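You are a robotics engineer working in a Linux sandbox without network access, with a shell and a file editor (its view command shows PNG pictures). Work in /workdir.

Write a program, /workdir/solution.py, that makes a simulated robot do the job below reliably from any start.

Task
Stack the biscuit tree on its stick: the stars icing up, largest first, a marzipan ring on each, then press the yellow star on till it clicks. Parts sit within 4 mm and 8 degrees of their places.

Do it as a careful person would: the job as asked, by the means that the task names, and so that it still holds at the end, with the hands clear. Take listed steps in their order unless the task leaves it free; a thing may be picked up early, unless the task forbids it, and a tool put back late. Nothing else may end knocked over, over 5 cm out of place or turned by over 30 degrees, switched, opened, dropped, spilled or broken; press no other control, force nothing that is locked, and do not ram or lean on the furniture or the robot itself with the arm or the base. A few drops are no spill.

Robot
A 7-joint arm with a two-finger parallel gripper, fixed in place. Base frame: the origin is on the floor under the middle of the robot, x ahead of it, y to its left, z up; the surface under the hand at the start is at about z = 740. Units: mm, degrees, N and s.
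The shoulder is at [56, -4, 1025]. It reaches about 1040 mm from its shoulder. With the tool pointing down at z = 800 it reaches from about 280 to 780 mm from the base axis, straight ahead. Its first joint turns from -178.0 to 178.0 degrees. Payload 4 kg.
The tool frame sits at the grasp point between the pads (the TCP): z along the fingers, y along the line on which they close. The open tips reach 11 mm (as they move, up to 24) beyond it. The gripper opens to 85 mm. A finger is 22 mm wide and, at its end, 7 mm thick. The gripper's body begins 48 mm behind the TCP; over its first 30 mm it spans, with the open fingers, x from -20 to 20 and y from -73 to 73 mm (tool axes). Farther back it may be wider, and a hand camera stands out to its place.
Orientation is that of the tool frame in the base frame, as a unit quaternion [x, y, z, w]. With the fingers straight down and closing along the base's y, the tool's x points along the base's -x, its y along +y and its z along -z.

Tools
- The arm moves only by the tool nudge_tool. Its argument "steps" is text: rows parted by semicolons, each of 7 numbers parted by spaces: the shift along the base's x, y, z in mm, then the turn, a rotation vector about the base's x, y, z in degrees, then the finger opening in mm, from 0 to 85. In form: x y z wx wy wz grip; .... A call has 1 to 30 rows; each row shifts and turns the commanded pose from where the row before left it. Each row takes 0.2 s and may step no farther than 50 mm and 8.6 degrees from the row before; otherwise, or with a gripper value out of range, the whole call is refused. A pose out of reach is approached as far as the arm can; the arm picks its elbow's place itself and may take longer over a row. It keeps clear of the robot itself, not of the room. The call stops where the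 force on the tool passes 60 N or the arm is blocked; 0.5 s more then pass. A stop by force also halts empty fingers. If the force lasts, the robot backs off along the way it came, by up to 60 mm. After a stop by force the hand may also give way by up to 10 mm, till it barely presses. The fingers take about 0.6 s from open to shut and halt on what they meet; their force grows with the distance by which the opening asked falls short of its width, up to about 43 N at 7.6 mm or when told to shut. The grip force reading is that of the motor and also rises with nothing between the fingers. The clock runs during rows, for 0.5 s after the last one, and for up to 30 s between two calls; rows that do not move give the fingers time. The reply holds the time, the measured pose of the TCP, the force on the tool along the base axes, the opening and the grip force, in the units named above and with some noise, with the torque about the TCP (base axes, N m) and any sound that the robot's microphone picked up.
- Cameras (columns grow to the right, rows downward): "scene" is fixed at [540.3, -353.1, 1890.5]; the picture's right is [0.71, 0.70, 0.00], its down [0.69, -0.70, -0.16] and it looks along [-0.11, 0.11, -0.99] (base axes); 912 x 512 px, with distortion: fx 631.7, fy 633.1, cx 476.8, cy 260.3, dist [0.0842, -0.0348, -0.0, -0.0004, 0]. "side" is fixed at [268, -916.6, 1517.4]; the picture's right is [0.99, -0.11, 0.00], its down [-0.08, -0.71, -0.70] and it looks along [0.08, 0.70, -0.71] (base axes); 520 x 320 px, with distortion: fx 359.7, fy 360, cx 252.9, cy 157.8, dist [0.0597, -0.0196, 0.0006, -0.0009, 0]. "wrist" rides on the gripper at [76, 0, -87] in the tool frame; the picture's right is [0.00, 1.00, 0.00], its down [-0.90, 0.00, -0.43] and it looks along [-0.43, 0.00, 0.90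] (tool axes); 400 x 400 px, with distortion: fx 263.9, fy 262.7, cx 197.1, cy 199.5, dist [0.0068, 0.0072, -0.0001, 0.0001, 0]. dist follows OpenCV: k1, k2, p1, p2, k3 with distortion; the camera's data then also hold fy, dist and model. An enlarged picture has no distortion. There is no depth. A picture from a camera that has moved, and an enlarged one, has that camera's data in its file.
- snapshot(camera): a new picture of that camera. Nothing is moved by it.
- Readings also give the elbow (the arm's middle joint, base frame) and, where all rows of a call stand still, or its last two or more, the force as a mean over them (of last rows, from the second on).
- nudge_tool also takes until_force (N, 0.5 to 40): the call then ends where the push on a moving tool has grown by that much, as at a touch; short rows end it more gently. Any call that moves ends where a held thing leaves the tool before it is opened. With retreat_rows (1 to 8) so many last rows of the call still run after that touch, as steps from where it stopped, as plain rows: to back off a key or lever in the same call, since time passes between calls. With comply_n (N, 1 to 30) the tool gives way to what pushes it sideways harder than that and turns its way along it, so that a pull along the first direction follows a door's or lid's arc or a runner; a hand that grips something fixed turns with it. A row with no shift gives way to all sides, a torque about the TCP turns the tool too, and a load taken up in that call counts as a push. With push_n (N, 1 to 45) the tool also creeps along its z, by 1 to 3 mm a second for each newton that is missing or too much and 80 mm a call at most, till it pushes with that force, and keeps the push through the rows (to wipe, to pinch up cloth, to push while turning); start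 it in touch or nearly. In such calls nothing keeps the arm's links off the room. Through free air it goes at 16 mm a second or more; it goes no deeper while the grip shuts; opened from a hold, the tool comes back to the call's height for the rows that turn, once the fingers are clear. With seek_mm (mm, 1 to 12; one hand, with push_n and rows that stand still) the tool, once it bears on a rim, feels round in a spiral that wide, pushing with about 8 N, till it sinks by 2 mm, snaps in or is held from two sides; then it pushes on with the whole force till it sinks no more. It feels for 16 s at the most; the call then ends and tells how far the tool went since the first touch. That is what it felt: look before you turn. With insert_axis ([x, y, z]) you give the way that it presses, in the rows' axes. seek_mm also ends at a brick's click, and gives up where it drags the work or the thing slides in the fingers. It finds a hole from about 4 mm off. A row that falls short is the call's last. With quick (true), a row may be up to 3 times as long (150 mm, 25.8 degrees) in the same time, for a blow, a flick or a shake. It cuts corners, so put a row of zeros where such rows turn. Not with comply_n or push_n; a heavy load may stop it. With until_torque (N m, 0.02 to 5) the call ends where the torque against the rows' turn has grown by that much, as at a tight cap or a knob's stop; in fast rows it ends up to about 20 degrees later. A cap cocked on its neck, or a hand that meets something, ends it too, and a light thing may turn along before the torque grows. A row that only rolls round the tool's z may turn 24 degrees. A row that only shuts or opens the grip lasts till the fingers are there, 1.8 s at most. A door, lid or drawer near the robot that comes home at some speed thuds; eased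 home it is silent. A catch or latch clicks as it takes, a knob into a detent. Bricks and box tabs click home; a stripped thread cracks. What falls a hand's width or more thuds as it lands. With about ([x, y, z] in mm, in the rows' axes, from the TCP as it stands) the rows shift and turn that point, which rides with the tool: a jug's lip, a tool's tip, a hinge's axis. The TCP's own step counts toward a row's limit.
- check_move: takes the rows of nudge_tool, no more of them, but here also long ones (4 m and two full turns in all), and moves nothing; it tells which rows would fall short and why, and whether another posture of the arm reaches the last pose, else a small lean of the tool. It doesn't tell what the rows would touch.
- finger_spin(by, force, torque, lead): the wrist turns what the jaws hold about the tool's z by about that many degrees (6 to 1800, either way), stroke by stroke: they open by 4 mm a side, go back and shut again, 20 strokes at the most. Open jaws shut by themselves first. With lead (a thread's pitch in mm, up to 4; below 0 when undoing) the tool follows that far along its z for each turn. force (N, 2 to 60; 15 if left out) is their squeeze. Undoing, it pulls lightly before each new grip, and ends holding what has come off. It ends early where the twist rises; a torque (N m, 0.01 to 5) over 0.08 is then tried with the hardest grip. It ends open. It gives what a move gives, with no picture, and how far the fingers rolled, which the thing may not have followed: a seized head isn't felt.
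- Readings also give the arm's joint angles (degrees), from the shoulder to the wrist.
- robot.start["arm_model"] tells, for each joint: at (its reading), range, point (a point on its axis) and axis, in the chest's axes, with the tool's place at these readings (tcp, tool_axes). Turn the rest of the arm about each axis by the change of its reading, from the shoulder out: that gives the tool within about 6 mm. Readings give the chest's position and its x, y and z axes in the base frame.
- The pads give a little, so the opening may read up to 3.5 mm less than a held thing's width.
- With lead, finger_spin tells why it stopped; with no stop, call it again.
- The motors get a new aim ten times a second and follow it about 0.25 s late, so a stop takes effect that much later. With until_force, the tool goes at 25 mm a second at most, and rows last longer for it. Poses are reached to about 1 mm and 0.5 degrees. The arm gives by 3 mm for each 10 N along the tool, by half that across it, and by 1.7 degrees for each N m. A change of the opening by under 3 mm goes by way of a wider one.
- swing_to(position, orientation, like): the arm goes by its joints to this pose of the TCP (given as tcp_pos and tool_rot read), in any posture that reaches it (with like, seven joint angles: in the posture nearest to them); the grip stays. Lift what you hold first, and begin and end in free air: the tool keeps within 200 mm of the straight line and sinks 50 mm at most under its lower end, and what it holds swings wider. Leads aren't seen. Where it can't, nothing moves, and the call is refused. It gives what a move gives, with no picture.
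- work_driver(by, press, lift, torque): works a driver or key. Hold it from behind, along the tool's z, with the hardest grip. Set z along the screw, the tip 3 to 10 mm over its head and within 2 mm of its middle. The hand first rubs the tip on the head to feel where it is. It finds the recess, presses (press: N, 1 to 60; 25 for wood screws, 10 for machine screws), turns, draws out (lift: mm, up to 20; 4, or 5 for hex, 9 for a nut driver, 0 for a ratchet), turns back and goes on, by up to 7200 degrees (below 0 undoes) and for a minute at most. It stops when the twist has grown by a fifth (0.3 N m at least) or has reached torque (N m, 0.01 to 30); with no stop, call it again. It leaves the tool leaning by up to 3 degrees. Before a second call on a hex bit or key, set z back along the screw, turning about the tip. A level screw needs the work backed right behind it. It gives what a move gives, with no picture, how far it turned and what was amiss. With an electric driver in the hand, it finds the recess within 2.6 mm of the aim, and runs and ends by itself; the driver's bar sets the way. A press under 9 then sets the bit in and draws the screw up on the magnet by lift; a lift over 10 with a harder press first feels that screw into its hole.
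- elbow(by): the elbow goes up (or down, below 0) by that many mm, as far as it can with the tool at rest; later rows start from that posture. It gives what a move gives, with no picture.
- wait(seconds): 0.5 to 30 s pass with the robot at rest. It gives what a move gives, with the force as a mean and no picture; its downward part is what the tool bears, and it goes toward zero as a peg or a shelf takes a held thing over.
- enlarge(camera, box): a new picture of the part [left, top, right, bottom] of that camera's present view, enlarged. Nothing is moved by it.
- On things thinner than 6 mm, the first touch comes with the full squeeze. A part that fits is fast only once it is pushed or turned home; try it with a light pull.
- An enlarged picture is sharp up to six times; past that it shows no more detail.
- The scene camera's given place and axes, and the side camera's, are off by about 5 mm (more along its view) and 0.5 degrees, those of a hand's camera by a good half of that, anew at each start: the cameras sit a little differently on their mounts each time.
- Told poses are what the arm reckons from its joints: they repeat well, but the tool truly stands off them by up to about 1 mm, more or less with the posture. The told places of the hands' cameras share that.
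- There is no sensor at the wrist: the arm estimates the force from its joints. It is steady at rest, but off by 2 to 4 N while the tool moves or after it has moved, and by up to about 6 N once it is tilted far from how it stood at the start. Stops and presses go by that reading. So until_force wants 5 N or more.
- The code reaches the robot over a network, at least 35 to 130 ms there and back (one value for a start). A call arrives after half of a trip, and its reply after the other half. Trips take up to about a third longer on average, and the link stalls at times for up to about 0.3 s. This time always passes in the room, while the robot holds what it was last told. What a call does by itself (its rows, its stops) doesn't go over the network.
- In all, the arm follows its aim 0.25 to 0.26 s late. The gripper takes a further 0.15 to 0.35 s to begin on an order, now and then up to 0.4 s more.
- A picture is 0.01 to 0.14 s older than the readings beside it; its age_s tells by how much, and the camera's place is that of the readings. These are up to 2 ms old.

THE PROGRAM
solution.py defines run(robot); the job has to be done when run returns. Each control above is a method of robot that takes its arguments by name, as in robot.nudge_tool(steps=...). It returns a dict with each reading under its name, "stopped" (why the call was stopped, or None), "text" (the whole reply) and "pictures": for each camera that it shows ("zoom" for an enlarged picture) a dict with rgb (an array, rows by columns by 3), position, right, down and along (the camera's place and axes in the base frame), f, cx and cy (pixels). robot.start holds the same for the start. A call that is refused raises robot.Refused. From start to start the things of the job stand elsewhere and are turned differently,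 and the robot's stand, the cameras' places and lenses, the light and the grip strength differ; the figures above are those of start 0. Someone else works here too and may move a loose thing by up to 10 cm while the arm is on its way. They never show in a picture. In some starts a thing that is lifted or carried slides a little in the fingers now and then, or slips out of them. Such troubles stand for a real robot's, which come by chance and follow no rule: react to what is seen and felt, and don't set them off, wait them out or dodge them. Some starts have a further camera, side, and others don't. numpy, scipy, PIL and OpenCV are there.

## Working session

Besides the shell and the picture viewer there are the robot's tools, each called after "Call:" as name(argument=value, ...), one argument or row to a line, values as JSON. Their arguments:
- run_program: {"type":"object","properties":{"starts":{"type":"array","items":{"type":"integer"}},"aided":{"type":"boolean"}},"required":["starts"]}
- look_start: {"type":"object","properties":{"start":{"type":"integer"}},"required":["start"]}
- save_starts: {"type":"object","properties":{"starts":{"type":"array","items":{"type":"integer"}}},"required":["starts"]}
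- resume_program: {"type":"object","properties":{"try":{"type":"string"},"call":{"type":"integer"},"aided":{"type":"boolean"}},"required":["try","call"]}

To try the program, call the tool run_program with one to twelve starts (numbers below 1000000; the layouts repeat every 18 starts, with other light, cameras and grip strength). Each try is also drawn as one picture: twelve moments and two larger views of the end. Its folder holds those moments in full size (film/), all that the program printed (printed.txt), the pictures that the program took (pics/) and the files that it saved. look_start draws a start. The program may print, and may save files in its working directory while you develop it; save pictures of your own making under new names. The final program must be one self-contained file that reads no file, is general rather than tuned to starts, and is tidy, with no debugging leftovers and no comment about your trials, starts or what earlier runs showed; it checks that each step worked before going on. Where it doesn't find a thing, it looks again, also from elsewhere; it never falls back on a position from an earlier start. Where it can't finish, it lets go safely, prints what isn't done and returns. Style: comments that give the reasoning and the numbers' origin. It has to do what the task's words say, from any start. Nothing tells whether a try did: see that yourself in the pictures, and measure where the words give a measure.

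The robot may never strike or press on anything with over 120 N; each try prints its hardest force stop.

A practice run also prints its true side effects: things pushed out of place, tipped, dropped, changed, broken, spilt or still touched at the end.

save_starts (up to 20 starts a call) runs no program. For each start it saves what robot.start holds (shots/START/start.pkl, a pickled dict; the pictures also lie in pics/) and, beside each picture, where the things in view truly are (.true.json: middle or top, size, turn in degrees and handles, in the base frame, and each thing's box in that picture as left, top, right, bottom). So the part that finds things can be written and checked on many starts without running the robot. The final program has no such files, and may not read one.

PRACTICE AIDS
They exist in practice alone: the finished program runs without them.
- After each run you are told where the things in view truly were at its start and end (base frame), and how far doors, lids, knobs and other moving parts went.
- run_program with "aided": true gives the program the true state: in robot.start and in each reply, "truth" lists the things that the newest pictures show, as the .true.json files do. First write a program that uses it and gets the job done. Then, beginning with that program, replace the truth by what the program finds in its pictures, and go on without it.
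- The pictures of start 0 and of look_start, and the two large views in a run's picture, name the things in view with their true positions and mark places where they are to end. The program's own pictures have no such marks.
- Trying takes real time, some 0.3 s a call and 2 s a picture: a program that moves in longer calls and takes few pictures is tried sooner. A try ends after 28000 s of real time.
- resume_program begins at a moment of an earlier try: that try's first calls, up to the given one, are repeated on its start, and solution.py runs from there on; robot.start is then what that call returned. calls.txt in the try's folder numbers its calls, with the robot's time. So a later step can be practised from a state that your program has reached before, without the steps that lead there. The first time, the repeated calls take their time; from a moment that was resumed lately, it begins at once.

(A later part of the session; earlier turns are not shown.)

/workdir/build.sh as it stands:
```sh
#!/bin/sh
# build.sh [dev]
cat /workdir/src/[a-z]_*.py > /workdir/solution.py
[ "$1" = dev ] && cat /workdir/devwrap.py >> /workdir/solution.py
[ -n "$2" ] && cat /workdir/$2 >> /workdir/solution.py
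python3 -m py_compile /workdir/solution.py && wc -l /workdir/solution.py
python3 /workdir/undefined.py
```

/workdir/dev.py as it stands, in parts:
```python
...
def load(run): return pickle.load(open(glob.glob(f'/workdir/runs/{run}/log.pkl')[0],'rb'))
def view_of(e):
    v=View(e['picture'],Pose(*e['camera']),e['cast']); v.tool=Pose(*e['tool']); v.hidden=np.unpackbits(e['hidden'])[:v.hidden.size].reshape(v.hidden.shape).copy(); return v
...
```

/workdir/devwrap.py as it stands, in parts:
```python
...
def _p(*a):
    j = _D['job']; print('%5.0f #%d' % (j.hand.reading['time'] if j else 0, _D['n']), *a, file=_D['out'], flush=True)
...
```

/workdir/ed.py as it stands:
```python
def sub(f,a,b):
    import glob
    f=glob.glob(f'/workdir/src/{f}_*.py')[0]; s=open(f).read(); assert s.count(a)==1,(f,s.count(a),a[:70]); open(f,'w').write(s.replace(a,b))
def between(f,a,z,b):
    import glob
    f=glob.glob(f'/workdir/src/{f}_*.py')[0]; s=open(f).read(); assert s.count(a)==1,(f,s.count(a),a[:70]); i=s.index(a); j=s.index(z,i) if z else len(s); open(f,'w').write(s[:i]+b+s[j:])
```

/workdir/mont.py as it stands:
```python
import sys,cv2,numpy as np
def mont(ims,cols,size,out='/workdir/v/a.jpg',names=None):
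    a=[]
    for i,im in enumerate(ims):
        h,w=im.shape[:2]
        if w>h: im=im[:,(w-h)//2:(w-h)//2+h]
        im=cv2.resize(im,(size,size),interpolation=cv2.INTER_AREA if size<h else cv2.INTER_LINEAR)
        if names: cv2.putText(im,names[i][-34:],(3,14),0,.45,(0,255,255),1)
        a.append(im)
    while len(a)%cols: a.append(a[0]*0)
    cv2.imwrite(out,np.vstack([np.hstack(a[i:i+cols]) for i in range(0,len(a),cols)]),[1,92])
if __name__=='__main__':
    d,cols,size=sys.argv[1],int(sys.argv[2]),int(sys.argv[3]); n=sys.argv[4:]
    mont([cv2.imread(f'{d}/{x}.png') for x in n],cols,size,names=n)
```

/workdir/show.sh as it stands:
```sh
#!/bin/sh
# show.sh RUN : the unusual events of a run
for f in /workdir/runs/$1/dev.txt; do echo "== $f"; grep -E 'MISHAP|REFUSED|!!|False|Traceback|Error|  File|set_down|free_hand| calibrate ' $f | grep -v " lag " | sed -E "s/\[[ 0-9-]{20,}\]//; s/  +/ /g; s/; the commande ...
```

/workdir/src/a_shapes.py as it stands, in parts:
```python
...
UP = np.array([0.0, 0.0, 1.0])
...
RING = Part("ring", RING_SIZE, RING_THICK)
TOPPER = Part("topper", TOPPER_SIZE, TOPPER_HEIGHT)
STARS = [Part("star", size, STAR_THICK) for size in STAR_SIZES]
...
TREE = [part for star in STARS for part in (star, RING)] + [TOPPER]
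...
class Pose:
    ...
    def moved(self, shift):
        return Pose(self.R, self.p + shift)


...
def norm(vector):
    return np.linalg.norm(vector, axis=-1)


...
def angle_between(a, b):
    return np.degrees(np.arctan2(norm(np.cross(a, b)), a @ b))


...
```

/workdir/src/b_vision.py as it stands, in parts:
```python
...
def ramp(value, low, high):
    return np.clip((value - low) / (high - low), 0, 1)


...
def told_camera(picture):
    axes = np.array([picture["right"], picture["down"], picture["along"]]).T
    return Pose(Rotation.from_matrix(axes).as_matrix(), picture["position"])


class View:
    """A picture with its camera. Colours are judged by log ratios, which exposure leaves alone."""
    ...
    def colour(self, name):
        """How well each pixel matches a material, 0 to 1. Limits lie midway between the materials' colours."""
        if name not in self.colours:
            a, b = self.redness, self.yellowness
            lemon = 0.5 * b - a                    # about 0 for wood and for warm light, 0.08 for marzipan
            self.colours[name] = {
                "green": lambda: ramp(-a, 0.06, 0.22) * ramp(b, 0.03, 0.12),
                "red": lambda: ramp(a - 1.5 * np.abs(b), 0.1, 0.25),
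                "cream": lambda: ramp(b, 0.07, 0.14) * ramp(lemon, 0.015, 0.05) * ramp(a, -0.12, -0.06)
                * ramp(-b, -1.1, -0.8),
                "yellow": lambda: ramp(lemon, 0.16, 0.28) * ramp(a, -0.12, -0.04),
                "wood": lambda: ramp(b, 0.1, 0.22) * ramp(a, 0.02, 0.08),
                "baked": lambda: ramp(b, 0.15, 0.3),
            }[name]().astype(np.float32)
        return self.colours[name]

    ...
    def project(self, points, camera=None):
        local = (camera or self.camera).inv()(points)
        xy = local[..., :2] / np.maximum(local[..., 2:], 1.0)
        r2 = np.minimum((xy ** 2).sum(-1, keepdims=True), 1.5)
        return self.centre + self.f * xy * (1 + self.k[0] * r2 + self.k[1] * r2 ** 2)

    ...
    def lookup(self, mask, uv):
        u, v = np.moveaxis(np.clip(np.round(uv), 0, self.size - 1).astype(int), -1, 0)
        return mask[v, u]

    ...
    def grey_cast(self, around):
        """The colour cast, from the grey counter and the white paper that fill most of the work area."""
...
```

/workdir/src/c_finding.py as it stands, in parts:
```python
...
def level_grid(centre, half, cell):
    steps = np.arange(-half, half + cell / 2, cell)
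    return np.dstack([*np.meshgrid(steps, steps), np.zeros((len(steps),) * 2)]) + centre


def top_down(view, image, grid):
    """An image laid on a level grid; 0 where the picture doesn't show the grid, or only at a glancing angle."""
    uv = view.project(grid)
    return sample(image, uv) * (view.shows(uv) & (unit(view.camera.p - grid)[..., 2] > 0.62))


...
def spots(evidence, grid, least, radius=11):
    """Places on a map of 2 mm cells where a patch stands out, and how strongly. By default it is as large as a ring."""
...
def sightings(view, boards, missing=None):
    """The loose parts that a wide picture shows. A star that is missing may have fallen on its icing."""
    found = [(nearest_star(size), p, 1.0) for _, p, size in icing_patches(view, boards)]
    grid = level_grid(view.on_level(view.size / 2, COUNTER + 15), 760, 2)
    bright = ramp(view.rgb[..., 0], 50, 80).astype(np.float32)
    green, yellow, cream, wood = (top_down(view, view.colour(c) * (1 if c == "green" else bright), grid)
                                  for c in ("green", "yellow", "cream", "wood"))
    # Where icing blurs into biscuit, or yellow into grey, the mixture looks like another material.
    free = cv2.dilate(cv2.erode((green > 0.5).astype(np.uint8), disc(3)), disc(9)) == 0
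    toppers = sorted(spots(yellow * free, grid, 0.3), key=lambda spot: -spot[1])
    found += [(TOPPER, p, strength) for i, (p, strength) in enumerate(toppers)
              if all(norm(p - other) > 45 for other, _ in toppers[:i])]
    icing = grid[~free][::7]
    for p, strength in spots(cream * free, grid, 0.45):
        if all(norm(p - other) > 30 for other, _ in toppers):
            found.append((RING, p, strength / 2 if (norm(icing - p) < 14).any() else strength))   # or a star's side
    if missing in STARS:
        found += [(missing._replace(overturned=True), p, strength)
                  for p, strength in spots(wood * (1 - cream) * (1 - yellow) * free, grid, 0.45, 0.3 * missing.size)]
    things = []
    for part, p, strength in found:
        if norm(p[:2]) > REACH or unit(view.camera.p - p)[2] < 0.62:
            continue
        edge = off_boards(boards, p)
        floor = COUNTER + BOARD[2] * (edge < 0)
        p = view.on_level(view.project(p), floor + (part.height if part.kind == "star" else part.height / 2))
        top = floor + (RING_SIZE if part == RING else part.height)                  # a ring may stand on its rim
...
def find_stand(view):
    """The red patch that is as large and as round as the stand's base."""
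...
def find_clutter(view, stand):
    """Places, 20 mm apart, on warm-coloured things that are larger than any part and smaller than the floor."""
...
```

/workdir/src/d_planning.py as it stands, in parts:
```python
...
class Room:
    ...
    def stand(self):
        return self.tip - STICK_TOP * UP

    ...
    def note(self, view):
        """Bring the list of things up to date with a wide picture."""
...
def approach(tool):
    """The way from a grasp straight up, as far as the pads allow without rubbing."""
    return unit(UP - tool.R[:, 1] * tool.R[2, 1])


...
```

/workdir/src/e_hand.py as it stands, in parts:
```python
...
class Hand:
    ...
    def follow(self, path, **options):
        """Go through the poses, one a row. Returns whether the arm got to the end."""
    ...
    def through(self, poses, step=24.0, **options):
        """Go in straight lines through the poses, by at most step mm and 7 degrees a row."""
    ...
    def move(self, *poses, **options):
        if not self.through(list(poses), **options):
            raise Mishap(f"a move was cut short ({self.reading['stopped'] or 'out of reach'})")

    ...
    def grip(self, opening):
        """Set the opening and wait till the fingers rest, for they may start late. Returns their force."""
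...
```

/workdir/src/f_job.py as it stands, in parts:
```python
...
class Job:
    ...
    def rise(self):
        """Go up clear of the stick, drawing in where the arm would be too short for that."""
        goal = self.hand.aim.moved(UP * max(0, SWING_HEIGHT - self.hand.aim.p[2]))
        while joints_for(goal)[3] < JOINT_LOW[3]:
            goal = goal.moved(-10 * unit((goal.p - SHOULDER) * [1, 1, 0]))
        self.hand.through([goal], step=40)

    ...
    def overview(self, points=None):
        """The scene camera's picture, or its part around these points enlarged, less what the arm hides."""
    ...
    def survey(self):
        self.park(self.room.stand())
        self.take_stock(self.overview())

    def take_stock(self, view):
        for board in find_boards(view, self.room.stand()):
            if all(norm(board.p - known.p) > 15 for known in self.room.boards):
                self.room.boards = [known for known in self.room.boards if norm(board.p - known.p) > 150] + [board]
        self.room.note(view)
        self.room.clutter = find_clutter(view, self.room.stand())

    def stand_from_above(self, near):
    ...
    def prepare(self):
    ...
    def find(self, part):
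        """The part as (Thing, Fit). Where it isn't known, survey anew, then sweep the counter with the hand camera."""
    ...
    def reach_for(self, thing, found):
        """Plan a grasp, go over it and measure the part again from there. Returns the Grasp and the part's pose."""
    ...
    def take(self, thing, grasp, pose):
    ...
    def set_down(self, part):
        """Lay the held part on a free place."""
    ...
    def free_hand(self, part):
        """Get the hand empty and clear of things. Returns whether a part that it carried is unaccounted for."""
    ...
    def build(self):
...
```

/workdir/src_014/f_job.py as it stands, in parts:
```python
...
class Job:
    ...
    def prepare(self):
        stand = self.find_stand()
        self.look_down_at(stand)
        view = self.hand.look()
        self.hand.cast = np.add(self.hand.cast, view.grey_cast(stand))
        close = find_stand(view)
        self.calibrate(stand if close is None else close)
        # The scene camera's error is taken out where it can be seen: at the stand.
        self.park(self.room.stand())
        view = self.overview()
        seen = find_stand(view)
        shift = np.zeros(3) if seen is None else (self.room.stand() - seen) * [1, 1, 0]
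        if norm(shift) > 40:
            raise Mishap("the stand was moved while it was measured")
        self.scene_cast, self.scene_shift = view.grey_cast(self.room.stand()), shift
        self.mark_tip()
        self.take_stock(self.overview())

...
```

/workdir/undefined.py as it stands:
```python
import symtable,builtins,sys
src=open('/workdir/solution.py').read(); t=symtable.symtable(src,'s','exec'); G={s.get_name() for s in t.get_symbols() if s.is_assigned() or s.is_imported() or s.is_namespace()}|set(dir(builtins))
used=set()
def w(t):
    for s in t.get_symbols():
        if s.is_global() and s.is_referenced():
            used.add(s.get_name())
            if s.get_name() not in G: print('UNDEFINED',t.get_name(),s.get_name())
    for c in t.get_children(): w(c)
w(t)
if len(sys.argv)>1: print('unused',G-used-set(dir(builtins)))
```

View /workdir/v/a.jpg

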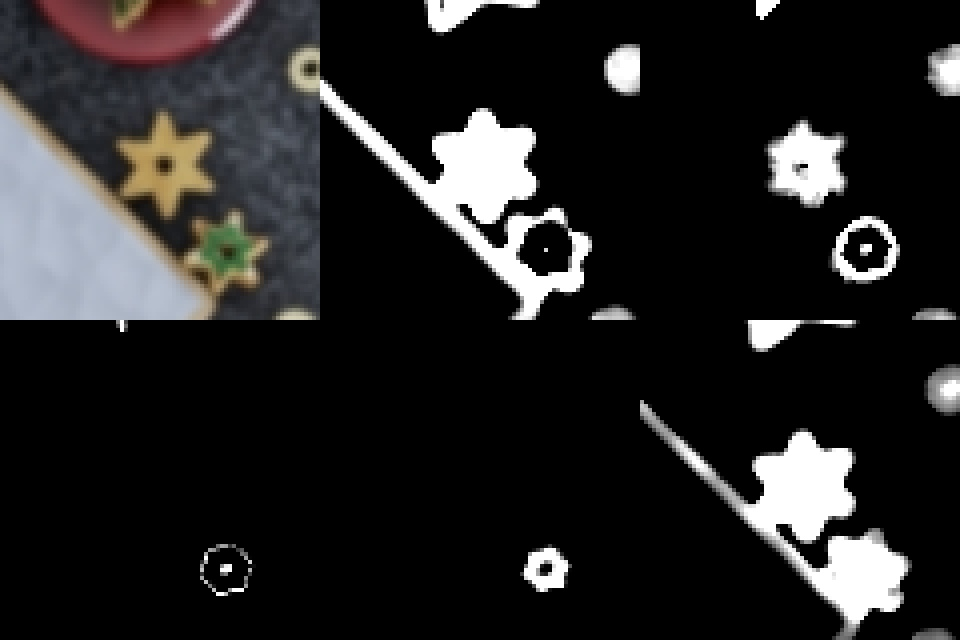

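```bash
cd /workdir && cat t6.py; ls shots | tr '\n' ' '; cat > t18.py <<'E'
from dev import *
import os
for s in sorted(map(int,os.listdir('shots'))):
    S=pickle.load(open(f'shots/{s}/start.pkl','rb')); pic=S['pictures']['scene']; v=View(pic,told_camera(pic)); st=find_stand(v)
    if st is None: continue
    v=View(pic,told_camera(pic),v.grey_cast(st))
    T=json.load(open(glob.glob(f'shots/{s}/pics/*scene*.true.json')[0])); T=T['things'] if isinstance(T,dict) else T
    A=[]
    for t in T:
        if t['name'][:4]=='marz':
            uv=v.project(level_grid(np.array(t['centre']),20,2).reshape(-1,3)); m=(v.lookup(v.colour('cream'),uv)>.8)&(v.lookup(v.rgb,uv)[:,0]>100)
            if m.sum()>20: A.append([np.median(v.lookup(v.redness,uv)[m]),np.median(v.lookup(v.yellowness,uv)[m])])
    print(s,np.min(A,0),np.max(A,0),[(t['name'],np.round(t['centre'][:2]).tolist()) for t in T if t['name'][:4] not in('marz','star','suga','tree')])
E
python3 t18.py | cut -c1-250
```

```text
from dev import *
import os
ims=[];E={'s':[],'w':[]}
for s in sorted(int(x) for x in os.listdir('shots')):
    if len(sys.argv)>1 and str(s) not in sys.argv[1:]: continue
    d=pickle.load(open(f'shots/{s}/start.pkl','rb')); T=json.load(open(f'shots/{s}/pics/000_scene.true.json'))['things']
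    T+=[t for t in json.load(open(f'shots/{s}/pics/000_wrist.true.json'))['things'] if t['centre'] not in [x['centre'] for x in T]]
    S=np.array([t for t in T if t['name']=='tree stand'][0]['centre']); S[2]=740
    c=d['pictures']['scene']; v=View(c,told_camera(c)); st=find_stand(v)
    if st is None: print(s,'no stand'); continue
    v=View(c,told_camera(c).moved(S-st),v.grey_cast(st)); t0=time.time(); B=find_boards(v,S); t0=time.time()-t0
    C=find_clutter(v,S); im=c['rgb'][:,:,::-1].copy()
    for u in v.project(C): cv2.circle(im,tuple(u.astype(int)),3,(255,0,255),-1)
    ims.append(cv2.resize(im,(456,256)))
    o=[s,[round(float(fit_board(v,b,3)[1]),2) for b in B],len(C)]
    for cam in ('scene','wrist'):
        if cam=='wrist':
            c=d['pictures']['wrist']; v=View(c,told_camera(c)); t=v.camera@Pose(CAMERA_R,CAMERA_P).inv(); v.hide([t(p) for p in finger_pieces(85)]); v=View(c,v.camera,v.grey_cast(S)); v.hide([t(p) for p in finger_pieces(85)])
        seen=sightings(v,B); errs=[];lo=1
        for t in T:
            k={'ma':'ring','st':'star','su':'topper'}.get(t['name'][:2])
            if not k: continue
            m=[x for x in seen if x.part.kind==k and norm(x.p[:2]-t['centre'][:2])<25]
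            if not m:
                if v.shows(v.project(np.array(t['centre'])+np.array([[1,1,0],[1,-1,0],[-1,1,0],[-1,-1,0]])*t['size'][0]/2)).all() and unit(v.camera.p-t['centre'])[2]>.67: o.append(f"MISS{cam[0]} {k}{np.array(t['centre'][:2],int)}")
                continue
            seen.remove(m[0]); errs.append(norm(m[0].p[:2]-t['centre'][:2])); lo=min(lo,m[0].strength)
            if k=='star' and m[0].part.size!=t['size'][0]: o.append(f"{cam[0]}:{t['size'][0]:.0f}>{m[0].part.size}")
        o+=['|%.0f %.2f|'%(max(errs+[0]),lo)]+[f'FALSE{cam[0]} {x.part.kind}{x.p[:2].astype(int)}{x.strength:.2f}' for x in seen]
    print(*o)
ims=(ims+[ims[0]*0]*20)[:20]
cv2.imwrite('v/a.jpg',np.vstack([np.hstack(ims[i:i+4]) for i in range(0,20,4)]))
0 1 10 11 12 13 14 15 16 17 2 3 4 5 6 7 8 9 0 [0.04 0.21] [0.09 0.31] []
1 [0.04 0.22] [0.06 0.28] []
2 [0.07 0.25] [0.12 0.35] []
3 [0.01 0.21] [0.04 0.28] []
4 [0.04 0.21] [0.07 0.3 ] []
5 [0.07 0.24] [0.08 0.26] []
6 [0.01 0.14] [0.04 0.23] []
7 [0.06 0.25] [0.08 0.34] []
8 [0.04 0.22] [0.08 0.31] []
9 [0.04 0.22] [0.07 0.32] []
10 [0.03 0.19] [0.05 0.27] []
11 [0.05 0.19] [0.06 0.24] []
12 [0.02 0.24] [0.07 0.34] []
13 [0.06 0.23] [0.08 0.3 ] []
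14 [0.04 0.22] [0.07 0.29] []
15 [0.02 0.24] [0.05 0.32] []
16 [0.01 0.17] [0.04 0.25] []
17 [0.02 0.17] [0.05 0.24] []
```

```bash
cd /workdir && python3 - <<'E'
from ed import *
sub('b','''                "baked": lambda: ramp(b, 0.15, 0.3),
''','''                "baked": lambda: ramp(b, 0.15, 0.3),
                "crust": lambda: ramp(a + b, 0.42, 0.56) * ramp(a, 0.06, 0.12) * ramp(-np.abs(lemon - 0.04), -0.2, -0.14),
''')
sub('c','''    green, yellow, cream, wood = (top_down(view, view.colour(c) * (1 if c == "green" else bright), grid)
                                  for c in ("green", "yellow", "cream", "wood"))''','''    green, yellow, cream, crust = (top_down(view, view.colour(c) * (1 if c == "green" else bright), grid)
                                   for c in ("green", "yellow", "cream", "crust"))''')
sub('c','''spots(wood * (1 - cream) * (1 - yellow) * free, grid, 0.45, 0.3 * missing.size)]''','''spots(crust * free, grid, 0.5, 0.3 * missing.size)]''')
E
cat > t18.py <<'E'
from dev import *
import os
L=load('016_start5')
for e in L[140:175]:
    if e['picture']['rgb'].shape[0]==400 and 'dist' in e['picture'] or 'survey' in e['name']:
        v=view_of(e); print(e['name'],[(t.part.kind[0]+'*'*t.part.overturned,t.p[:2].astype(int).tolist(),round(float(t.strength),2)) for t in sightings(v,[],STARS[5]) if t.part.overturned or norm(t.p[:2]-[625,-47])<30])
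for s in sorted(map(int,os.listdir('shots'))):
    S=pickle.load(open(f'shots/{s}/start.pkl','rb')); pic=S['pictures']['scene']; v=View(pic,told_camera(pic)); st=find_stand(v)
    if st is None: continue
    v=View(pic,told_camera(pic),v.grey_cast(st)); C=find_clutter(v,st)
    print(s,[(m.size,t.p[:2].astype(int).tolist(),round(float(t.strength),2),int(norm(C[:,:2]-t.p[:2]).min(initial=999))) for m in STARS[::3] for t in sightings(v,[],m) if t.part.overturned])
E
python3 t18.py | cut -c1-250
```

```text
140_inspect_10 [('s', [632, -72], 1.0)]
148_survey_10 [('r', [617, -38], 0.5), ('s*', [608, -190], 0.58), ('s*', [622, -47], 0.85), ('s*', [1090, 68], 0.55), ('s*', [1038, 119], 0.51)]
149_inspect_10 [('r', [618, -58], 0.46), ('s*', [675, -208], 0.57), ('s*', [622, -48], 0.83)]
151_survey_10 [('r', [617, -38], 0.5), ('s*', [608, -190], 0.59), ('s*', [622, -47], 0.84), ('s*', [1090, 68], 0.55), ('s*', [1038, 119], 0.51)]
152_find_10 []
153_find_10 []
154_find_10 []
155_find_10 []
156_find_10 []
157_find_10 [('r', [612, -41], 0.45), ('s*', [623, -45], 0.85), ('s*', [1045, 110], 0.68)]
158_find_10 [('r', [609, -43], 0.53), ('s*', [564, -154], 0.58), ('s*', [622, -47], 0.81)]
159_find_10 []
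160_find_10 []
161_survey_10 [('r', [615, -40], 0.49), ('s*', [608, -190], 0.58), ('s*', [622, -47], 0.85), ('s*', [1092, 68], 0.55), ('s*', [1038, 119], 0.51)]
0 [(108, [1056, 26], 0.72, 9), (108, [973, 108], 0.65, 6), (78, [1058, 26], 0.58, 10), (78, [1009, 60], 0.53, 6), (78, [971, 114], 0.65, 0), (48, [1054, 4], 0.59, 9), (48, [1058, 50], 0.55, 7), (48, [1025, 82], 0.63, 10), (48, [953, 104], 0.6, 9), (4
1 [(108, [1098, -76], 0.68, 12), (108, [1015, 7], 0.77, 11), (78, [1058, -46], 0.54, 8), (78, [1013, 9], 0.65, 8), (48, [1076, -30], 0.53, 10), (48, [1044, 3], 0.52, 9)]
2 [(108, [1024, 149], 0.72, 13), (78, [1024, 153], 0.81, 11), (48, [1078, 113], 0.55, 7), (48, [1006, 149], 0.51, 12), (48, [1022, 167], 0.54, 10)]
3 [(108, [1066, 109], 0.7, 7), (108, [1012, 164], 0.65, 12), (78, [1072, 93], 0.61, 10), (78, [1008, 172], 0.76, 7), (48, [1068, 87], 0.53, 10), (48, [1092, 107], 0.62, 13), (48, [1062, 139], 0.65, 3), (48, [992, 162], 0.58, 11), (48, [1028, 172], 0.
4 [(108, [1011, -74], 0.77, 8), (108, [928, 6], 0.7, 8), (78, [1017, -74], 0.63, 12), (78, [964, -39], 0.51, 3), (78, [928, 16], 0.7, 1), (48, [1009, -96], 0.58, 6), (48, [981, -19], 0.64, 7), (48, [908, 2], 0.58, 4), (48, [948, 12], 0.5, 5), (48, [9
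5 [(108, [1047, 116], 0.77, 9), (78, [1089, 63], 0.55, 4), (78, [1045, 120], 0.7, 5), (48, [1071, 116], 0.51, 11)]
6 [(78, [1057, 47], 0.52, 10), (78, [1011, 93], 0.57, 8), (48, [1069, 25], 0.54, 5), (48, [1071, 59], 0.55, 5), (48, [1005, 95], 0.63, 5)]
7 [(108, [1039, 7], 0.67, 9), (108, [959, 88], 0.76, 10), (78, [1041, 7], 0.65, 8), (78, [995, 43], 0.51, 8), (78, [955, 94], 0.63, 10), (48, [1015, 64], 0.6, 8), (48, [933, 88], 0.54, 9)]
8 [(108, [1023, 154], 0.74, 9), (78, [1021, 160], 0.73, 9), (48, [1081, 120], 0.51, 9), (48, [1004, 152], 0.51, 9), (48, [1047, 154], 0.5, 6)]
9 [(108, [1017, 156], 0.65, 6), (78, [1053, 110], 0.51, 9), (78, [1015, 162], 0.71, 2), (48, [1067, 128], 0.54, 9), (48, [999, 152], 0.59, 10), (48, [1035, 162], 0.53, 2)]
10 [(108, [869, -618], 0.73, 8), (78, [861, -676], 0.52, 12), (78, [871, -610], 0.67, 4), (48, [851, -602], 0.55, 4)]
11 [(108, [1074, 30], 0.7, 9), (108, [992, 110], 0.57, 7), (78, [1088, 34], 0.52, 6), (78, [996, 126], 0.67, 8), (48, [1070, 6], 0.56, 7), (48, [1096, 32], 0.63, 12), (48, [1040, 42], 0.52, 8), (48, [1042, 84], 0.59, 5), (48, [972, 106], 0.59, 8), (4
12 [(108, [1053, -35], 0.76, 8), (108, [971, 45], 0.72, 7), (78, [1057, -37], 0.66, 12), (78, [1005, 0], 0.53, 9), (78, [967, 51], 0.75, 3), (48, [1053, -57], 0.56, 10), (48, [1021, 17], 0.61, 9), (48, [948, 43], 0.55, 9)]
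13 [(108, [170, 699], 0.69, 8), (108, [250, 779], 0.75, 8), (78, [157, 699], 0.68, 11), (78, [218, 735], 0.51, 11), (78, [250, 785], 0.64, 4), (48, [172, 677], 0.57, 11), (48, [164, 719], 0.52, 12), (48, [196, 751], 0.61, 10), (48, [270, 777], 0.55, 
14 [(108, [1068, -33], 0.77, 4), (108, [988, 44], 0.76, 4), (78, [1072, -35], 0.66, 0), (78, [996, 62], 0.62, 4), (48, [1042, 20], 0.56, 10), (48, [964, 42], 0.54, 8)]
15 [(108, [1026, -8], 0.66, 5), (108, [982, 42], 0.68, 7), (78, [1024, -10], 0.62, 5), (78, [980, 50], 0.77, 5), (48, [1034, -30], 0.67, 9), (48, [1032, 15], 0.65, 10), (48, [962, 38], 0.57, 3), (48, [984, 66], 0.55, 11)]
16 [(108, [1044, -82], 0.53, 8), (108, [990, -27], 0.51, 6), (78, [1058, -104], 0.53, 8), (78, [990, -13], 0.65, 6), (48, [1038, -96], 0.57, 8), (48, [1074, -86], 0.58, 11), (48, [1038, -54], 0.57, 6), (48, [992, -9], 0.69, 7)]
17 [(108, [105, 767], 0.57, 9), (108, [181, 845], 0.71, 5), (78, [87, 767], 0.65, 8), (48, [105, 747], 0.54, 9), (48, [77, 771], 0.53, 4), (48, [125, 813], 0.61, 12), (48, [205, 845], 0.61, 9), (48, [-31, 1008], 0.55, 23)]
```

```bash
cd /workdir && python3 - <<'E'
from ed import *
sub('f','''        self.room.note(view)
        self.room.clutter = find_clutter(view, self.room.stand())
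''','''        self.room.note(view)
''')
sub('f','''        self.take_stock(self.overview())

    def inspect''','''        view = self.overview()
        self.room.clutter = find_clutter(view, self.room.stand())
        self.take_stock(view)

    def inspect''')
sub('d','''                continue
            same = [''','''                continue
            if seen.part.overturned and (norm((self.clutter - seen.p)[:, :2]) < 40).any():
                continue
            same = [''')
E
cat > x4.py <<'E'

def _grab(j, part, pretend=False):
    for _ in range(6):
        thing, found = j.find(part)
        if pretend: thing.part = thing.part._replace(overturned=True)
        try:
            plan = j.reach_for(thing, found)
            if plan: j.take(thing, *plan); return thing
        except Mishap as e:
            thing.part = part; j.free_hand(part)
def _run(R):
    j = Job(R); j.prepare(); j.prepare = lambda: None
    for part in (STARS[0], STARS[3], STARS[5]):
        t = _grab(j, part, True)
        try: j.set_down(t.part); _p('LAID', j.room.things[-1].part, j.room.things[-1].p); j.room.things[-1].part = RING._replace(kind='x', size=part.size)._replace(kind='topper')
        except Mishap: j.free_hand(part)
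        j.room.things[-1].part = part
    _p('SETUP DONE False')
    TREE[:] = [STARS[0], RING, STARS[3], RING, STARS[5], TOPPER]
    j.build(); j.rise()
E
./build.sh dev x4.py
```

```text
1793 /workdir/solution.py
```

Call:
run_program(
  starts=[0,9],
  aided=true,
)

```text
start 0: the program ran to its end; ended at 267 s after 133 calls; force stops 0; side effects: tree star0 broken; picture: runs/020_start0/film.png
truly, at the start (base frame, mm): tree stand middle [581.0, -171.0, 834.0], turned -133.0 degrees; star biscuit middle [693.0, 188.0, 759.0], turned 152.0 degrees; marzipan ring middle [579.0, 142.0, 746.0], turned -81.0 degrees; star biscuit middle [238.0, -354.0, 755.0], turned 146.0 degrees; marzipan ring middle [563.0, -264.0, 746.0], turned -74.0 degrees; star biscuit middle [595.0, -459.0, 745.0], turned 164.0 degrees; marzipan ring middle [861.0, 36.0, 746.0], turned 78.0 degrees; star biscuit middle [685.0, -55.0, 763.0], turned 11.0 degrees; marzipan ring middle [341.0, -267.0, 764.0], turned -77.0 degrees; star biscuit middle [462.0, -515.0, 745.0], turned -29.0 degrees; marzipan ring middle [474.0, -102.0, 746.0], turned -86.0 degrees; star biscuit middle [858.0, -54.0, 761.0], turned -135.0 degrees; marzipan ring middle [373.0, -211.0, 764.0], turned -168.0 degrees; star biscuit middle [757.0, -199.0, 745.0], turned -79.0 degrees; marzipan ring middle [323.0, -125.0, 746.0], turned -148.0 degrees; sugar star middle [650.0, -266.0, 763.0], turned 59.0 degrees
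truly, at the end (base frame, mm): tree stand middle [581.0, -171.0, 834.0], turned -133.0 degrees; star biscuit middle [-4028.0, 8134.0, -59995.0], turned 153.0 degrees; marzipan ring middle [579.0, 142.0, 746.0], turned -81.0 degrees; star biscuit middle [238.0, -354.0, 755.0], turned 146.0 degrees; marzipan ring middle [563.0, -264.0, 746.0], turned -74.0 degrees; star biscuit middle [595.0, -459.0, 745.0], turned 164.0 degrees; marzipan ring middle [861.0, 36.0, 746.0], turned 78.0 degrees; star biscuit middle [685.0, -55.0, 763.0], turned 11.0 degrees; marzipan ring middle [341.0, -267.0, 764.0], turned -77.0 degrees; star biscuit middle [462.0, -515.0, 745.0], turned -29.0 degrees; marzipan ring middle [474.0, -102.0, 746.0], turned -86.0 degrees; star biscuit middle [858.0, -54.0, 760.0], turned -135.0 degrees; marzipan ring middle [373.0, -211.0, 764.0], turned -168.0 degrees; star biscuit middle [757.0, -199.0, 745.0], turned -79.0 degrees; marzipan ring middle [323.0, -125.0, 746.0], turned -148.0 degrees; sugar star middle [650.0, -266.0, 763.0], turned 59.0 degrees
Traceback (most recent call last):
  File "solution.py", line 1751, in run
    try: _run(_Robot(robot))
         ~~~~^^^^^^^^^^^^^^^
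  File "solution.py", line 1787, in _run
    t = _grab(j, part, True)
  File "solution.py", line 1777, in _grab
    thing, found = j.find(part)
                   ~~~~~~^^^^^^
  File "solution.py", line 1333, in find
    raise Mishap("it is nowhere to be seen")
<run_path>.Mishap: it is nowhere to be seen

stacked 0 real 226 cpu 46

start 9: the program ran to its end; ended at 1032 s after 535 calls; force stops 0; side effects: none; picture: runs/020_start9/film.png
truly, at the start (base frame, mm): tree stand middle [589.0, -152.0, 834.0], turned -134.0 degrees; star biscuit middle [770.0, -52.0, 763.0], turned -132.0 degrees; marzipan ring middle [809.0, -167.0, 746.0], turned 172.0 degrees; star biscuit middle [272.0, -360.0, 745.0], turned -30.0 degrees; marzipan ring middle [919.0, 66.0, 746.0], turned 47.0 degrees; star biscuit middle [574.0, -374.0, 756.0], turned 131.0 degrees; marzipan ring middle [613.0, 160.0, 746.0], turned 86.0 degrees; star biscuit middle [744.0, 207.0, 756.0], turned -79.0 degrees; marzipan ring middle [519.0, -69.0, 746.0], turned 51.0 degrees; star biscuit middle [509.0, -453.0, 745.0], turned 71.0 degrees; marzipan ring middle [452.0, -80.0, 746.0], turned -51.0 degrees; star biscuit middle [904.0, -1.0, 763.0], turned 42.0 degrees; marzipan ring middle [228.0, -278.0, 746.0], turned 85.0 degrees; star biscuit middle [655.0, -282.0, 745.0], turned 158.0 degrees; marzipan ring middle [424.0, -250.0, 764.0], turned -11.0 degrees; sugar star middle [402.0, -175.0, 781.0], turned -35.0 degrees
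truly, at the end (base frame, mm): tree stand middle [589.0, -152.0, 834.0], turned -134.0 degrees; star biscuit middle [589.0, -153.0, 765.0], turned -133.0 degrees; marzipan ring middle [589.0, -151.0, 776.0], turned 161.0 degrees; star biscuit middle [272.0, -360.0, 745.0], turned -30.0 degrees; marzipan ring middle [919.0, 66.0, 746.0], turned 47.0 degrees; star biscuit middle [574.0, -374.0, 756.0], turned 131.0 degrees; marzipan ring middle [613.0, 160.0, 746.0], turned 86.0 degrees; star biscuit middle [588.0, -151.0, 787.0], turned -134.0 degrees; marzipan ring middle [589.0, -152.0, 798.0], turned 59.0 degrees; star biscuit middle [509.0, -453.0, 745.0], turned 71.0 degrees; marzipan ring middle [452.0, -80.0, 746.0], turned -51.0 degrees; star biscuit middle [589.0, -151.0, 809.0], turned 0.0 degrees; marzipan ring middle [228.0, -278.0, 746.0], turned 85.0 degrees; star biscuit middle [655.0, -282.0, 745.0], turned 158.0 degrees; marzipan ring middle [423.0, -250.0, 764.0], turned -11.0 degrees; sugar star middle [420.0, -220.0, 766.0], turned 35.0 degrees
Traceback (most recent call last):
  File "solution.py", line 1751, in run
    try: _run(_Robot(robot))
         ~~~~^^^^^^^^^^^^^^^
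  File "solution.py", line 1793, in _run
    j.build(); j.rise()
    ~~~~~~~^^
  File "solution.py", line 1657, in build
    raise Mishap("every try failed")
<run_path>.Mishap: every try failed

stacked 5 real 816 cpu 136
```

```bash
cd /workdir && ./show.sh '020_*' 200; grep -vE ' lag ' runs/020_start0/dev.txt | grep -A32 -m1 ' plan ' | sed -E "s/\[[ 0-9-]{20,}\]//; s/  +/ /g" | cut -c1-170
```

```text
== /workdir/runs/020_start0/dev.txt
 46 #24 calibrate [-2.9 2.2 3.4] [0.2, 0.03, 0.03] tip [ 581.4 -171.9 927.8]
 77 #39 . nudge [674.8, 147.5, 788.1] F [-1.1, 2.3, 1.6] g 50.9 0.1 !! heard: crash
 78 #40 . nudge [674.8, 147.6, 788.1] F [-1.0, 2.2, 1.2] g 52.4 0.1 !! stopped in row 1: the held thing left the tool
 85 #47 MISHAP take the fingers didn't close on it properly | 19_reach_for_0 wood n2 m0.80 p[694. 186.5 759.4] d[ 0.5 -0.3 0.3] tilt17.7 ERR[ 113. 357.5 -167.6] t0
 88 #50 free_hand False
 267 #133 Traceback (most recent call last):
 File "solution.py", line 1751, in run
 File "solution.py", line 1787, in _run
 File "solution.py", line 1777, in _grab
 File "solution.py", line 1333, in find
== /workdir/runs/020_start9/dev.txt
 47 #24 calibrate [ 4.6 0.3 -5.3] [-0.05, 0.14, 0.03] tip [ 589.1 -151.5 927.7]
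 95 #47 set_down None
 95 #47 LAID Part(kind='star', size=108, height=10.0, overturned=False) [709.1 48.5 762.7]
 138 #66 set_down None
 138 #66 LAID Part(kind='star', size=78, height=10.0, overturned=False) [709.1 48.5 762.7]
 184 #86 set_down None
 184 #86 LAID Part(kind='star', size=58, height=10.0, overturned=False) [ 449.1 -331.5 762.7]
 184 #86 SETUP DONE False
 239 #110 set_down None
 239 #110 add False
 295 #134 set_down None
 295 #134 add False
 306 #141 MISHAP reach_for it is no longer where it was | 39_reach_for_0 green n2 m0.83 p[ 440. -334.2 767.4] d[-4.6 -3.5 4.5] tilt0.0 ERR[-5. -3.2 -5.6] t0
 309 #144 free_hand False
 309 #144 add False
 468 #248 set_down None
 468 #248 add False
 615 #345 set_down None
 615 #345 add False
 675 #382 MISHAP reach_for the hand has no room to take it | 118_inspect_5 yellow n27 m0.69 p[ 420.1 -219.7 766. ] d[-1.8 4.2 -0.6] tilt89.1 ERR[ 0.1 0.3 -0. ] t99
 681 #385 free_hand False
 681 #385 add False
 682 #388 MISHAP reach_for the hand has no room to take it | 120_inspect_5 yellow n27 m0.72 p[ 420.3 -219.9 765.4] d[ 0.3 -0.3 -1.2] tilt81.9 ERR[ 0.3 0.1 -0.6] t99
 688 #391 free_hand False
 688 #391 add False
 701 #394 MISHAP reach_for the hand has no room to take it | 122_inspect_5 yellow n27 m0.64 p[ 420.6 -220.1 764.3] d[ 0.3 -0.2 -2.3] tilt89.5 ERR[ 0.6 -0.1 -1.7] t99
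 706 #397 free_hand False
 706 #397 add False
 707 #400 MISHAP reach_for the hand has no room to take it | 124_inspect_5 yellow n27 m0.62 p[ 420.7 -220.3 763.7] d[ 0. -0.2 -2.9] tilt87.6 ERR[ 0.7 -0.3 -2.3] t99
 712 #403 free_hand False
 712 #403 add False
 738 #411 MISHAP reach_for it is no longer where it was | 128_reach_for_5 yellow n2 m0.46 p[ 419.6 -219.3 767.9] d[-0.2 0.9 -0.1] tilt81.3 ERR[-0.4 0.7 1.9] t99
 741 #414 free_hand False
 741 #414 add False
 757 #422 MISHAP reach_for the hand has no room to take it | 132_inspect_5 yellow n27 m0.57 p[ 419.9 -220.4 764.4] d[ 0.1 -0.2 -2.1] tilt87.6 ERR[-0.1 -0.4 -1.6] t99
 763 #425 free_hand False
 763 #425 add False
 795 #434 MISHAP reach_for the hand has no room to take it | 137_inspect_5 yellow n27 m0.64 p[ 420.7 -220. 765.1] d[ 0.7 0.4 -1.5] tilt88.0 ERR[ 0.7 0. -0.9] t99
 800 #437 free_hand False
 800 #437 add False
 836 #448 MISHAP reach_for the hand has no room to take it | 143_inspect_5 yellow n27 m0.63 p[ 420.6 -219.9 765.8] d[-0.1 0.1 -0.8] tilt88.2 ERR[ 0.6 0.1 -0.2] t99
 842 #451 free_hand False
 842 #451 add False
 883 #467 MISHAP reach_for it is no longer where it was | 151_reach_for_5 yellow n2 m0.43 p[ 419.2 -219.4 768.3] d[-0.6 1. 0.6] tilt83.2 ERR[-0.8 0.6 2.3] t99
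 886 #470 free_hand False
 886 #470 add False
 924 #486 MISHAP reach_for the hand has no room to take it | 159_inspect_5 yellow n27 m0.62 p[ 420.6 -220. 765.4] d[ 0.8 0.3 -1.2] tilt87.4 ERR[ 0.6 -0. -0.6] t99
 929 #489 free_hand False
 929 #489 add False
 975 #508 MISHAP reach_for the hand has no room to take it | 169_inspect_5 yellow n27 m0.63 p[ 420.6 -220.2 764.6] d[ 0. -0.1 -2. ] tilt88.1 ERR[ 0.6 -0.2 -1.4] t99
 980 #511 free_hand False
 980 #511 add False
 1028 #532 MISHAP reach_for the hand has no room to take it | 180_inspect_5 yellow n27 m0.58 p[ 420.2 -220.3 767.3] d[-0.5 -0.1 0.8] tilt90.0 ERR[ 0.2 -0.3 1.3] t99
 1032 #535 free_hand False
 1032 #535 add False
 1032 #535 Traceback (most recent call last):
 File "solution.py", line 1751, in run
 File "solution.py", line 1793, in _run
 File "solution.py", line 1657, in build
 61 #32 plan star 108 cost 3.2 lean 65 width 57 q[ -7. 58. 0. 83. -66. 53. -54.]
 61 #33 . nudge [674.5, 147.7, 897.9] F [-2.6, 4.8, 2.1] g 85.2 0.0 
 69 #34 . nudge [674.3, 148.2, 892.2] F [-2.1, 4.3, 1.7] g 85.2 0.1 
 70 #35 reach_for 19_reach_for_0 wood n2 m0.80 p[694. 186.5 759.4] d[ 0.5 -0.3 0.3] tilt17.7 ERR[ 113. 357.5 -167.6] t0
 70 #36 . nudge [674.3, 148.1, 892.4] F [-2.5, 3.8, 1.5] g 68.0 0.1 
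 71 #37 . nudge [674.3, 148.2, 892.4] F [-2.6, 3.5, 1.5] g 68.0 0.1 
 72 #38 . nudge [674.8, 147.6, 787.9] F [-1.2, 2.4, 1.4] g 68.0 0.1 
 77 #39 . nudge [674.8, 147.5, 788.1] F [-1.1, 2.3, 1.6] g 50.9 0.1 !! heard: crash
 78 #40 . nudge [674.8, 147.6, 788.1] F [-1.0, 2.2, 1.2] g 52.4 0.1 !! stopped in row 1: the held thing left the tool; the commanded pose is now the measured one
 78 #41 . nudge [674.8, 147.6, 788.1] F [-0.9, 2.5, 1.6] g 52.0 0.1 
 80 #42 . nudge [674.8, 147.6, 788.1] F [-1.1, 2.5, 1.5] g 68.0 0.0 
 81 #43 . nudge [674.8, 147.6, 788.1] F [-0.9, 2.4, 1.6] g 68.0 0.0 
 82 #44 . nudge [674.8, 147.6, 788.1] F [-1.0, 2.8, 1.4] g 51.1 0.1 
 83 #45 . nudge [674.8, 147.6, 788.1] F [-0.8, 3.1, 1.5] g 51.1 0.1 
 83 #46 . nudge [674.8, 147.6, 788.1] F [-0.9, 2.8, 1.1] g 68.0 0.3 
 84 #47 . nudge [674.8, 147.6, 788.1] F [-1.1, 2.6, 1.0] g 68.0 0.0 
 85 #47 MISHAP take the fingers didn't close on it properly | 19_reach_for_0 wood n2 m0.80 p[694. 186.5 759.4] d[ 0.5 -0.3 0.3] tilt17.7 ERR[ 113. 357.5 -167.6] t0
 85 #48 . nudge [674.8, 147.6, 788.1] F [-1.1, 2.9, 1.3] g 79.2 0.2 
 86 #49 . nudge [674.8, 147.6, 788.1] F [-1.0, 2.9, 1.4] g 79.2 0.0 
 87 #50 . nudge [675.5, 147.2, 818.3] F [-1.4, 3.8, 2.2] g 79.2 0.1 
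 88 #50 free_hand False
 88 #51 . nudge [675.8, 146.7, 1008.2] F [-2.4, 2.3, 1.6] g 79.2 0.1 
 90 #52 . swing [669.3, 165.9, 1008.2] F [-0.3, 2.5, 1.3] g 79.2 0.1 
 96 #54 inspect 21_inspect_0 green n3 m0.43 p[692.2 185.6 751.3] d[-10.2 -11. 6.4] tilt5.1 ERR[ 7.2 240.6 -11.7] t0
 96 #55 . swing [677.6, 159.0, 1007.2] F [-1.8, 2.0, 1.4] g 79.2 0.0 
 100 #57 inspect 23_inspect_0 green n3 m0.17 p[698.9 185.1 782.2] d[-2.6 -7.2 -1.2] tilt53.0 ERR[ 13.9 240.1 19.2] t0
 100 #58 . swing [208.7, -378.3, 1007.9] F [-1.1, 2.0, 1.1] g 79.2 0.1 
 106 #60 inspect 25_inspect_0 green n6 m0.99 p[ 237.4 -355.1 754.2] d[1.1 0.6 1. ] tilt11.3 ERR[-0.6 -1.1 -0.8] t12
 106 #61 . swing [663.7, 197.6, 1008.2] F [-0.2, 2.8, 0.0] g 79.2 0.1 
 117 #63 inspect 27_inspect_0 green n3 m0.42 p[694.1 187.8 744.6] d[-10.7 -9.5 -0.3] tilt15.4 ERR[ 9.1 242.8 -18.4] t0
 117 #64 . swing [663.7, 197.5, 1008.1] F [-0.1, 3.0, 0.9] g 79.2 0.0 
 119 #66 inspect 29_inspect_0 green n3 m0.42 p[694.1 187.8 743.7] d[-10.8 -9.5 -1.2] tilt15.5 ERR[ 9.1 242.8 -19.3] t0
 119 #67 . swing [159.3, -367.1, 1047.8] F [1.0, 2.6, 0.7] g 79.2 0.0 
```

```bash
cd /workdir; python3 dev.py 020_start0 3 400 18 19 21; grep -l crash runs/*/dev.txt runs/*/printed.txt
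```

```text
runs/011_start1/dev.txt
runs/014_start5/dev.txt
runs/020_start0/dev.txt
```

View /workdir/v/a.jpg

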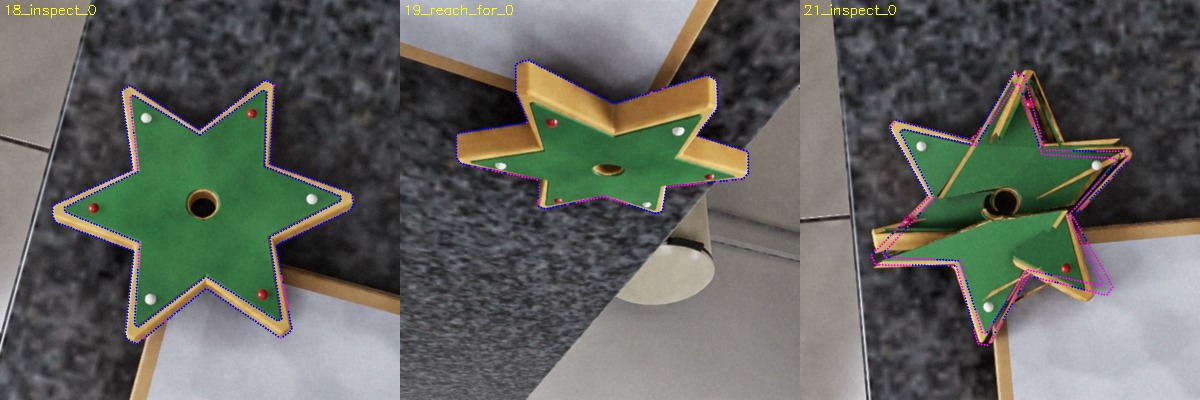

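```bash
cd /workdir && sed -n 36,41p runs/020_start0/calls.txt | cut -c1-150; cat > solution.py <<'E'
def run(robot):
    def g(o,n=1):
        r=robot.nudge_tool(steps=';'.join(['0 0 0 0 0 0 %.2f'%o]*n)); return r
    for o in (59,58,57,56,55,54,53.5,53,52.5,52,51.5,51,50,49,48):
        g(68); g(68); a=g(o); r=g(o,3)
        print(o,a['grip_width'],a['grasp_force'],'|',r['grip_width'],r['grasp_force'],r['force'],r['moment'],'crash' in a['text']+r['text'])
        if 'crash' in a['text']+r['text']: break
E
```

```text
36 71.1 s nudge_tool
37 71.9 s nudge_tool
38 76.6 s nudge_tool
39 77.6 s nudge_tool
40 78.3 s nudge_tool
41 79.6 s nudge_tool
```

Call:
resume_program(
  try="020_start0",
  call=38,
  aided=true,
)

```text
start 0: the program ran to its end; ended at 139 s after 60 calls; force stops 0; side effects: none; picture: runs/021_start0/film.png
truly, at the start (base frame, mm): tree stand middle [581.0, -171.0, 834.0], turned -133.0 degrees; star biscuit middle [693.0, 188.0, 759.0], turned 152.0 degrees; marzipan ring middle [579.0, 142.0, 746.0], turned -81.0 degrees; star biscuit middle [238.0, -354.0, 755.0], turned 146.0 degrees; marzipan ring middle [563.0, -264.0, 746.0], turned -74.0 degrees; star biscuit middle [595.0, -459.0, 745.0], turned 164.0 degrees; marzipan ring middle [861.0, 36.0, 746.0], turned 78.0 degrees; star biscuit middle [685.0, -55.0, 763.0], turned 11.0 degrees; marzipan ring middle [341.0, -267.0, 764.0], turned -77.0 degrees; star biscuit middle [462.0, -515.0, 745.0], turned -29.0 degrees; marzipan ring middle [474.0, -102.0, 746.0], turned -86.0 degrees; star biscuit middle [858.0, -54.0, 761.0], turned -135.0 degrees; marzipan ring middle [373.0, -211.0, 764.0], turned -168.0 degrees; star biscuit middle [757.0, -199.0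, 745.0], turned -79.0 degrees; marzipan ring middle [323.0, -125.0, 746.0], turned -148.0 degrees; sugar star middle [650.0, -266.0, 763.0], turned 59.0 degrees
truly, at the end (base frame, mm): tree stand middle [581.0, -171.0, 834.0], turned -133.0 degrees; star biscuit middle [698.0, 200.0, 757.0], turned 147.0 degrees; marzipan ring middle [579.0, 142.0, 746.0], turned -81.0 degrees; star biscuit middle [238.0, -354.0, 755.0], turned 146.0 degrees; marzipan ring middle [563.0, -264.0, 746.0], turned -74.0 degrees; star biscuit middle [595.0, -459.0, 745.0], turned 164.0 degrees; marzipan ring middle [861.0, 36.0, 746.0], turned 78.0 degrees; star biscuit middle [685.0, -55.0, 763.0], turned 11.0 degrees; marzipan ring middle [341.0, -267.0, 764.0], turned -77.0 degrees; star biscuit middle [462.0, -515.0, 745.0], turned -29.0 degrees; marzipan ring middle [474.0, -102.0, 746.0], turned -86.0 degrees; star biscuit middle [858.0, -54.0, 760.0], turned -135.0 degrees; marzipan ring middle [373.0, -211.0, 764.0], turned -168.0 degrees; star biscuit middle [757.0, -199.0, 745.0], turned -79.0 degrees; marzipan ring middle [323.0, -125.0, 746.0], turned -148.0 degrees; sugar star middle [650.0, -266.0, 763.0], turned 59.0 degrees
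59 59.2 0.1 | 59.2 0.0 [-1.3, 2.7, 1.7] [-0.59, -0.28, -0.17] False
58 58.0 0.0 | 58.0 0.0 [-0.9, 2.8, 1.5] [-0.5, -0.15, -0.1] False
57 57.1 0.1 | 57.1 0.1 [-0.4, 3.0, 1.7] [-0.52, -0.18, -0.09] False
56 55.9 0.0 | 55.9 0.1 [-0.7, 2.1, 1.6] [-0.39, -0.15, -0.02] False
55 55.2 0.1 | 55.2 0.1 [-1.3, 2.6, 2.4] [-0.41, -0.18, -0.05] False
54 54.0 0.1 | 54.0 0.0 [-0.9, 2.4, 2.3] [-0.52, -0.19, 0.08] False
53.5 53.2 0.0 | 53.2 0.0 [-1.3, 2.4, 2.7] [-0.62, -0.31, 0.1] False
53 53.2 0.1 | 53.2 0.0 [-1.6, 2.3, 2.8] [-0.66, -0.39, -0.13] False
52.5 53.2 0.0 | 53.2 0.0 [-2.3, 2.4, 2.1] [-0.48, -0.47, -0.15] False
52 52.0 0.1 | 52.0 0.1 [-2.3, 2.4, 2.6] [-0.6, -0.35, -0.26] False
51.5 51.1 0.0 | 51.1 0.1 [-2.4, 2.6, 2.9] [-0.6, -0.38, -0.16] False
51 51.1 0.0 | 51.1 0.0 [-2.2, 3.3, 2.2] [-0.64, -0.35, -0.18] False
50 49.9 0.0 | 49.9 0.0 [-2.4, 3.7, 2.0] [-0.73, -0.47, -0.21] False
49 49.2 0.1 | 49.2 0.0 [-2.3, 3.9, 1.8] [-0.69, -0.32, -0.15] False
48 48.0 0.1 | 48.0 0.1 [-2.6, 3.7, 1.7] [-0.61, -0.27, -0.27] False
```

```bash
cd /workdir && cat > x5.py <<'E'

def _run(R):
    j=Job(R); h=j.hand; j.prepare(); out=open('g.txt','w')
    for k,part in enumerate(STARS):
        try:
            thing,found=j.find(part)
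            if k in (1,4): thing.part=part._replace(overturned=True)
            grasp,pose=j.reach_for(thing,found)
            thing.part=part
            tool=pose@grasp.hold; w=grasp.width; h.grip(w+11); h.move(tool.moved(25*approach(tool)),tool,step=12)
        except Mishap as e: print(e,file=out); continue
        o=[]
        for s in (2,3,4,5,5,6,6,7,7,8,8,9,10,11,12):
            h.opening=w-s; h.follow([h.aim]); a=h.reading; h.follow([h.aim]); r=h.reading
            if 'crash' in a['text']+r['text']: o.append('%d:CRASH'%s); break
            o.append('%d:%.1f/%.0f'%(s,w-r['grip_width'],r['grasp_force']))
            h.opening=w+11; h.follow([h.aim])
        print(part.size,'w%.0f'%w,'lean %.0f'%(angle_between(-UP,grasp.hold.R[:,2])*-np.sign(grasp.hold.R[2,0])),'tilt %.0f'%angle_between(UP,pose.R[:,2]),' '.join(o),file=out,flush=True)
        h.grip(w+11); h.through([tool.moved(45*UP)])
E
./build.sh dev x5.py
```

```text
1792 /workdir/solution.py
```

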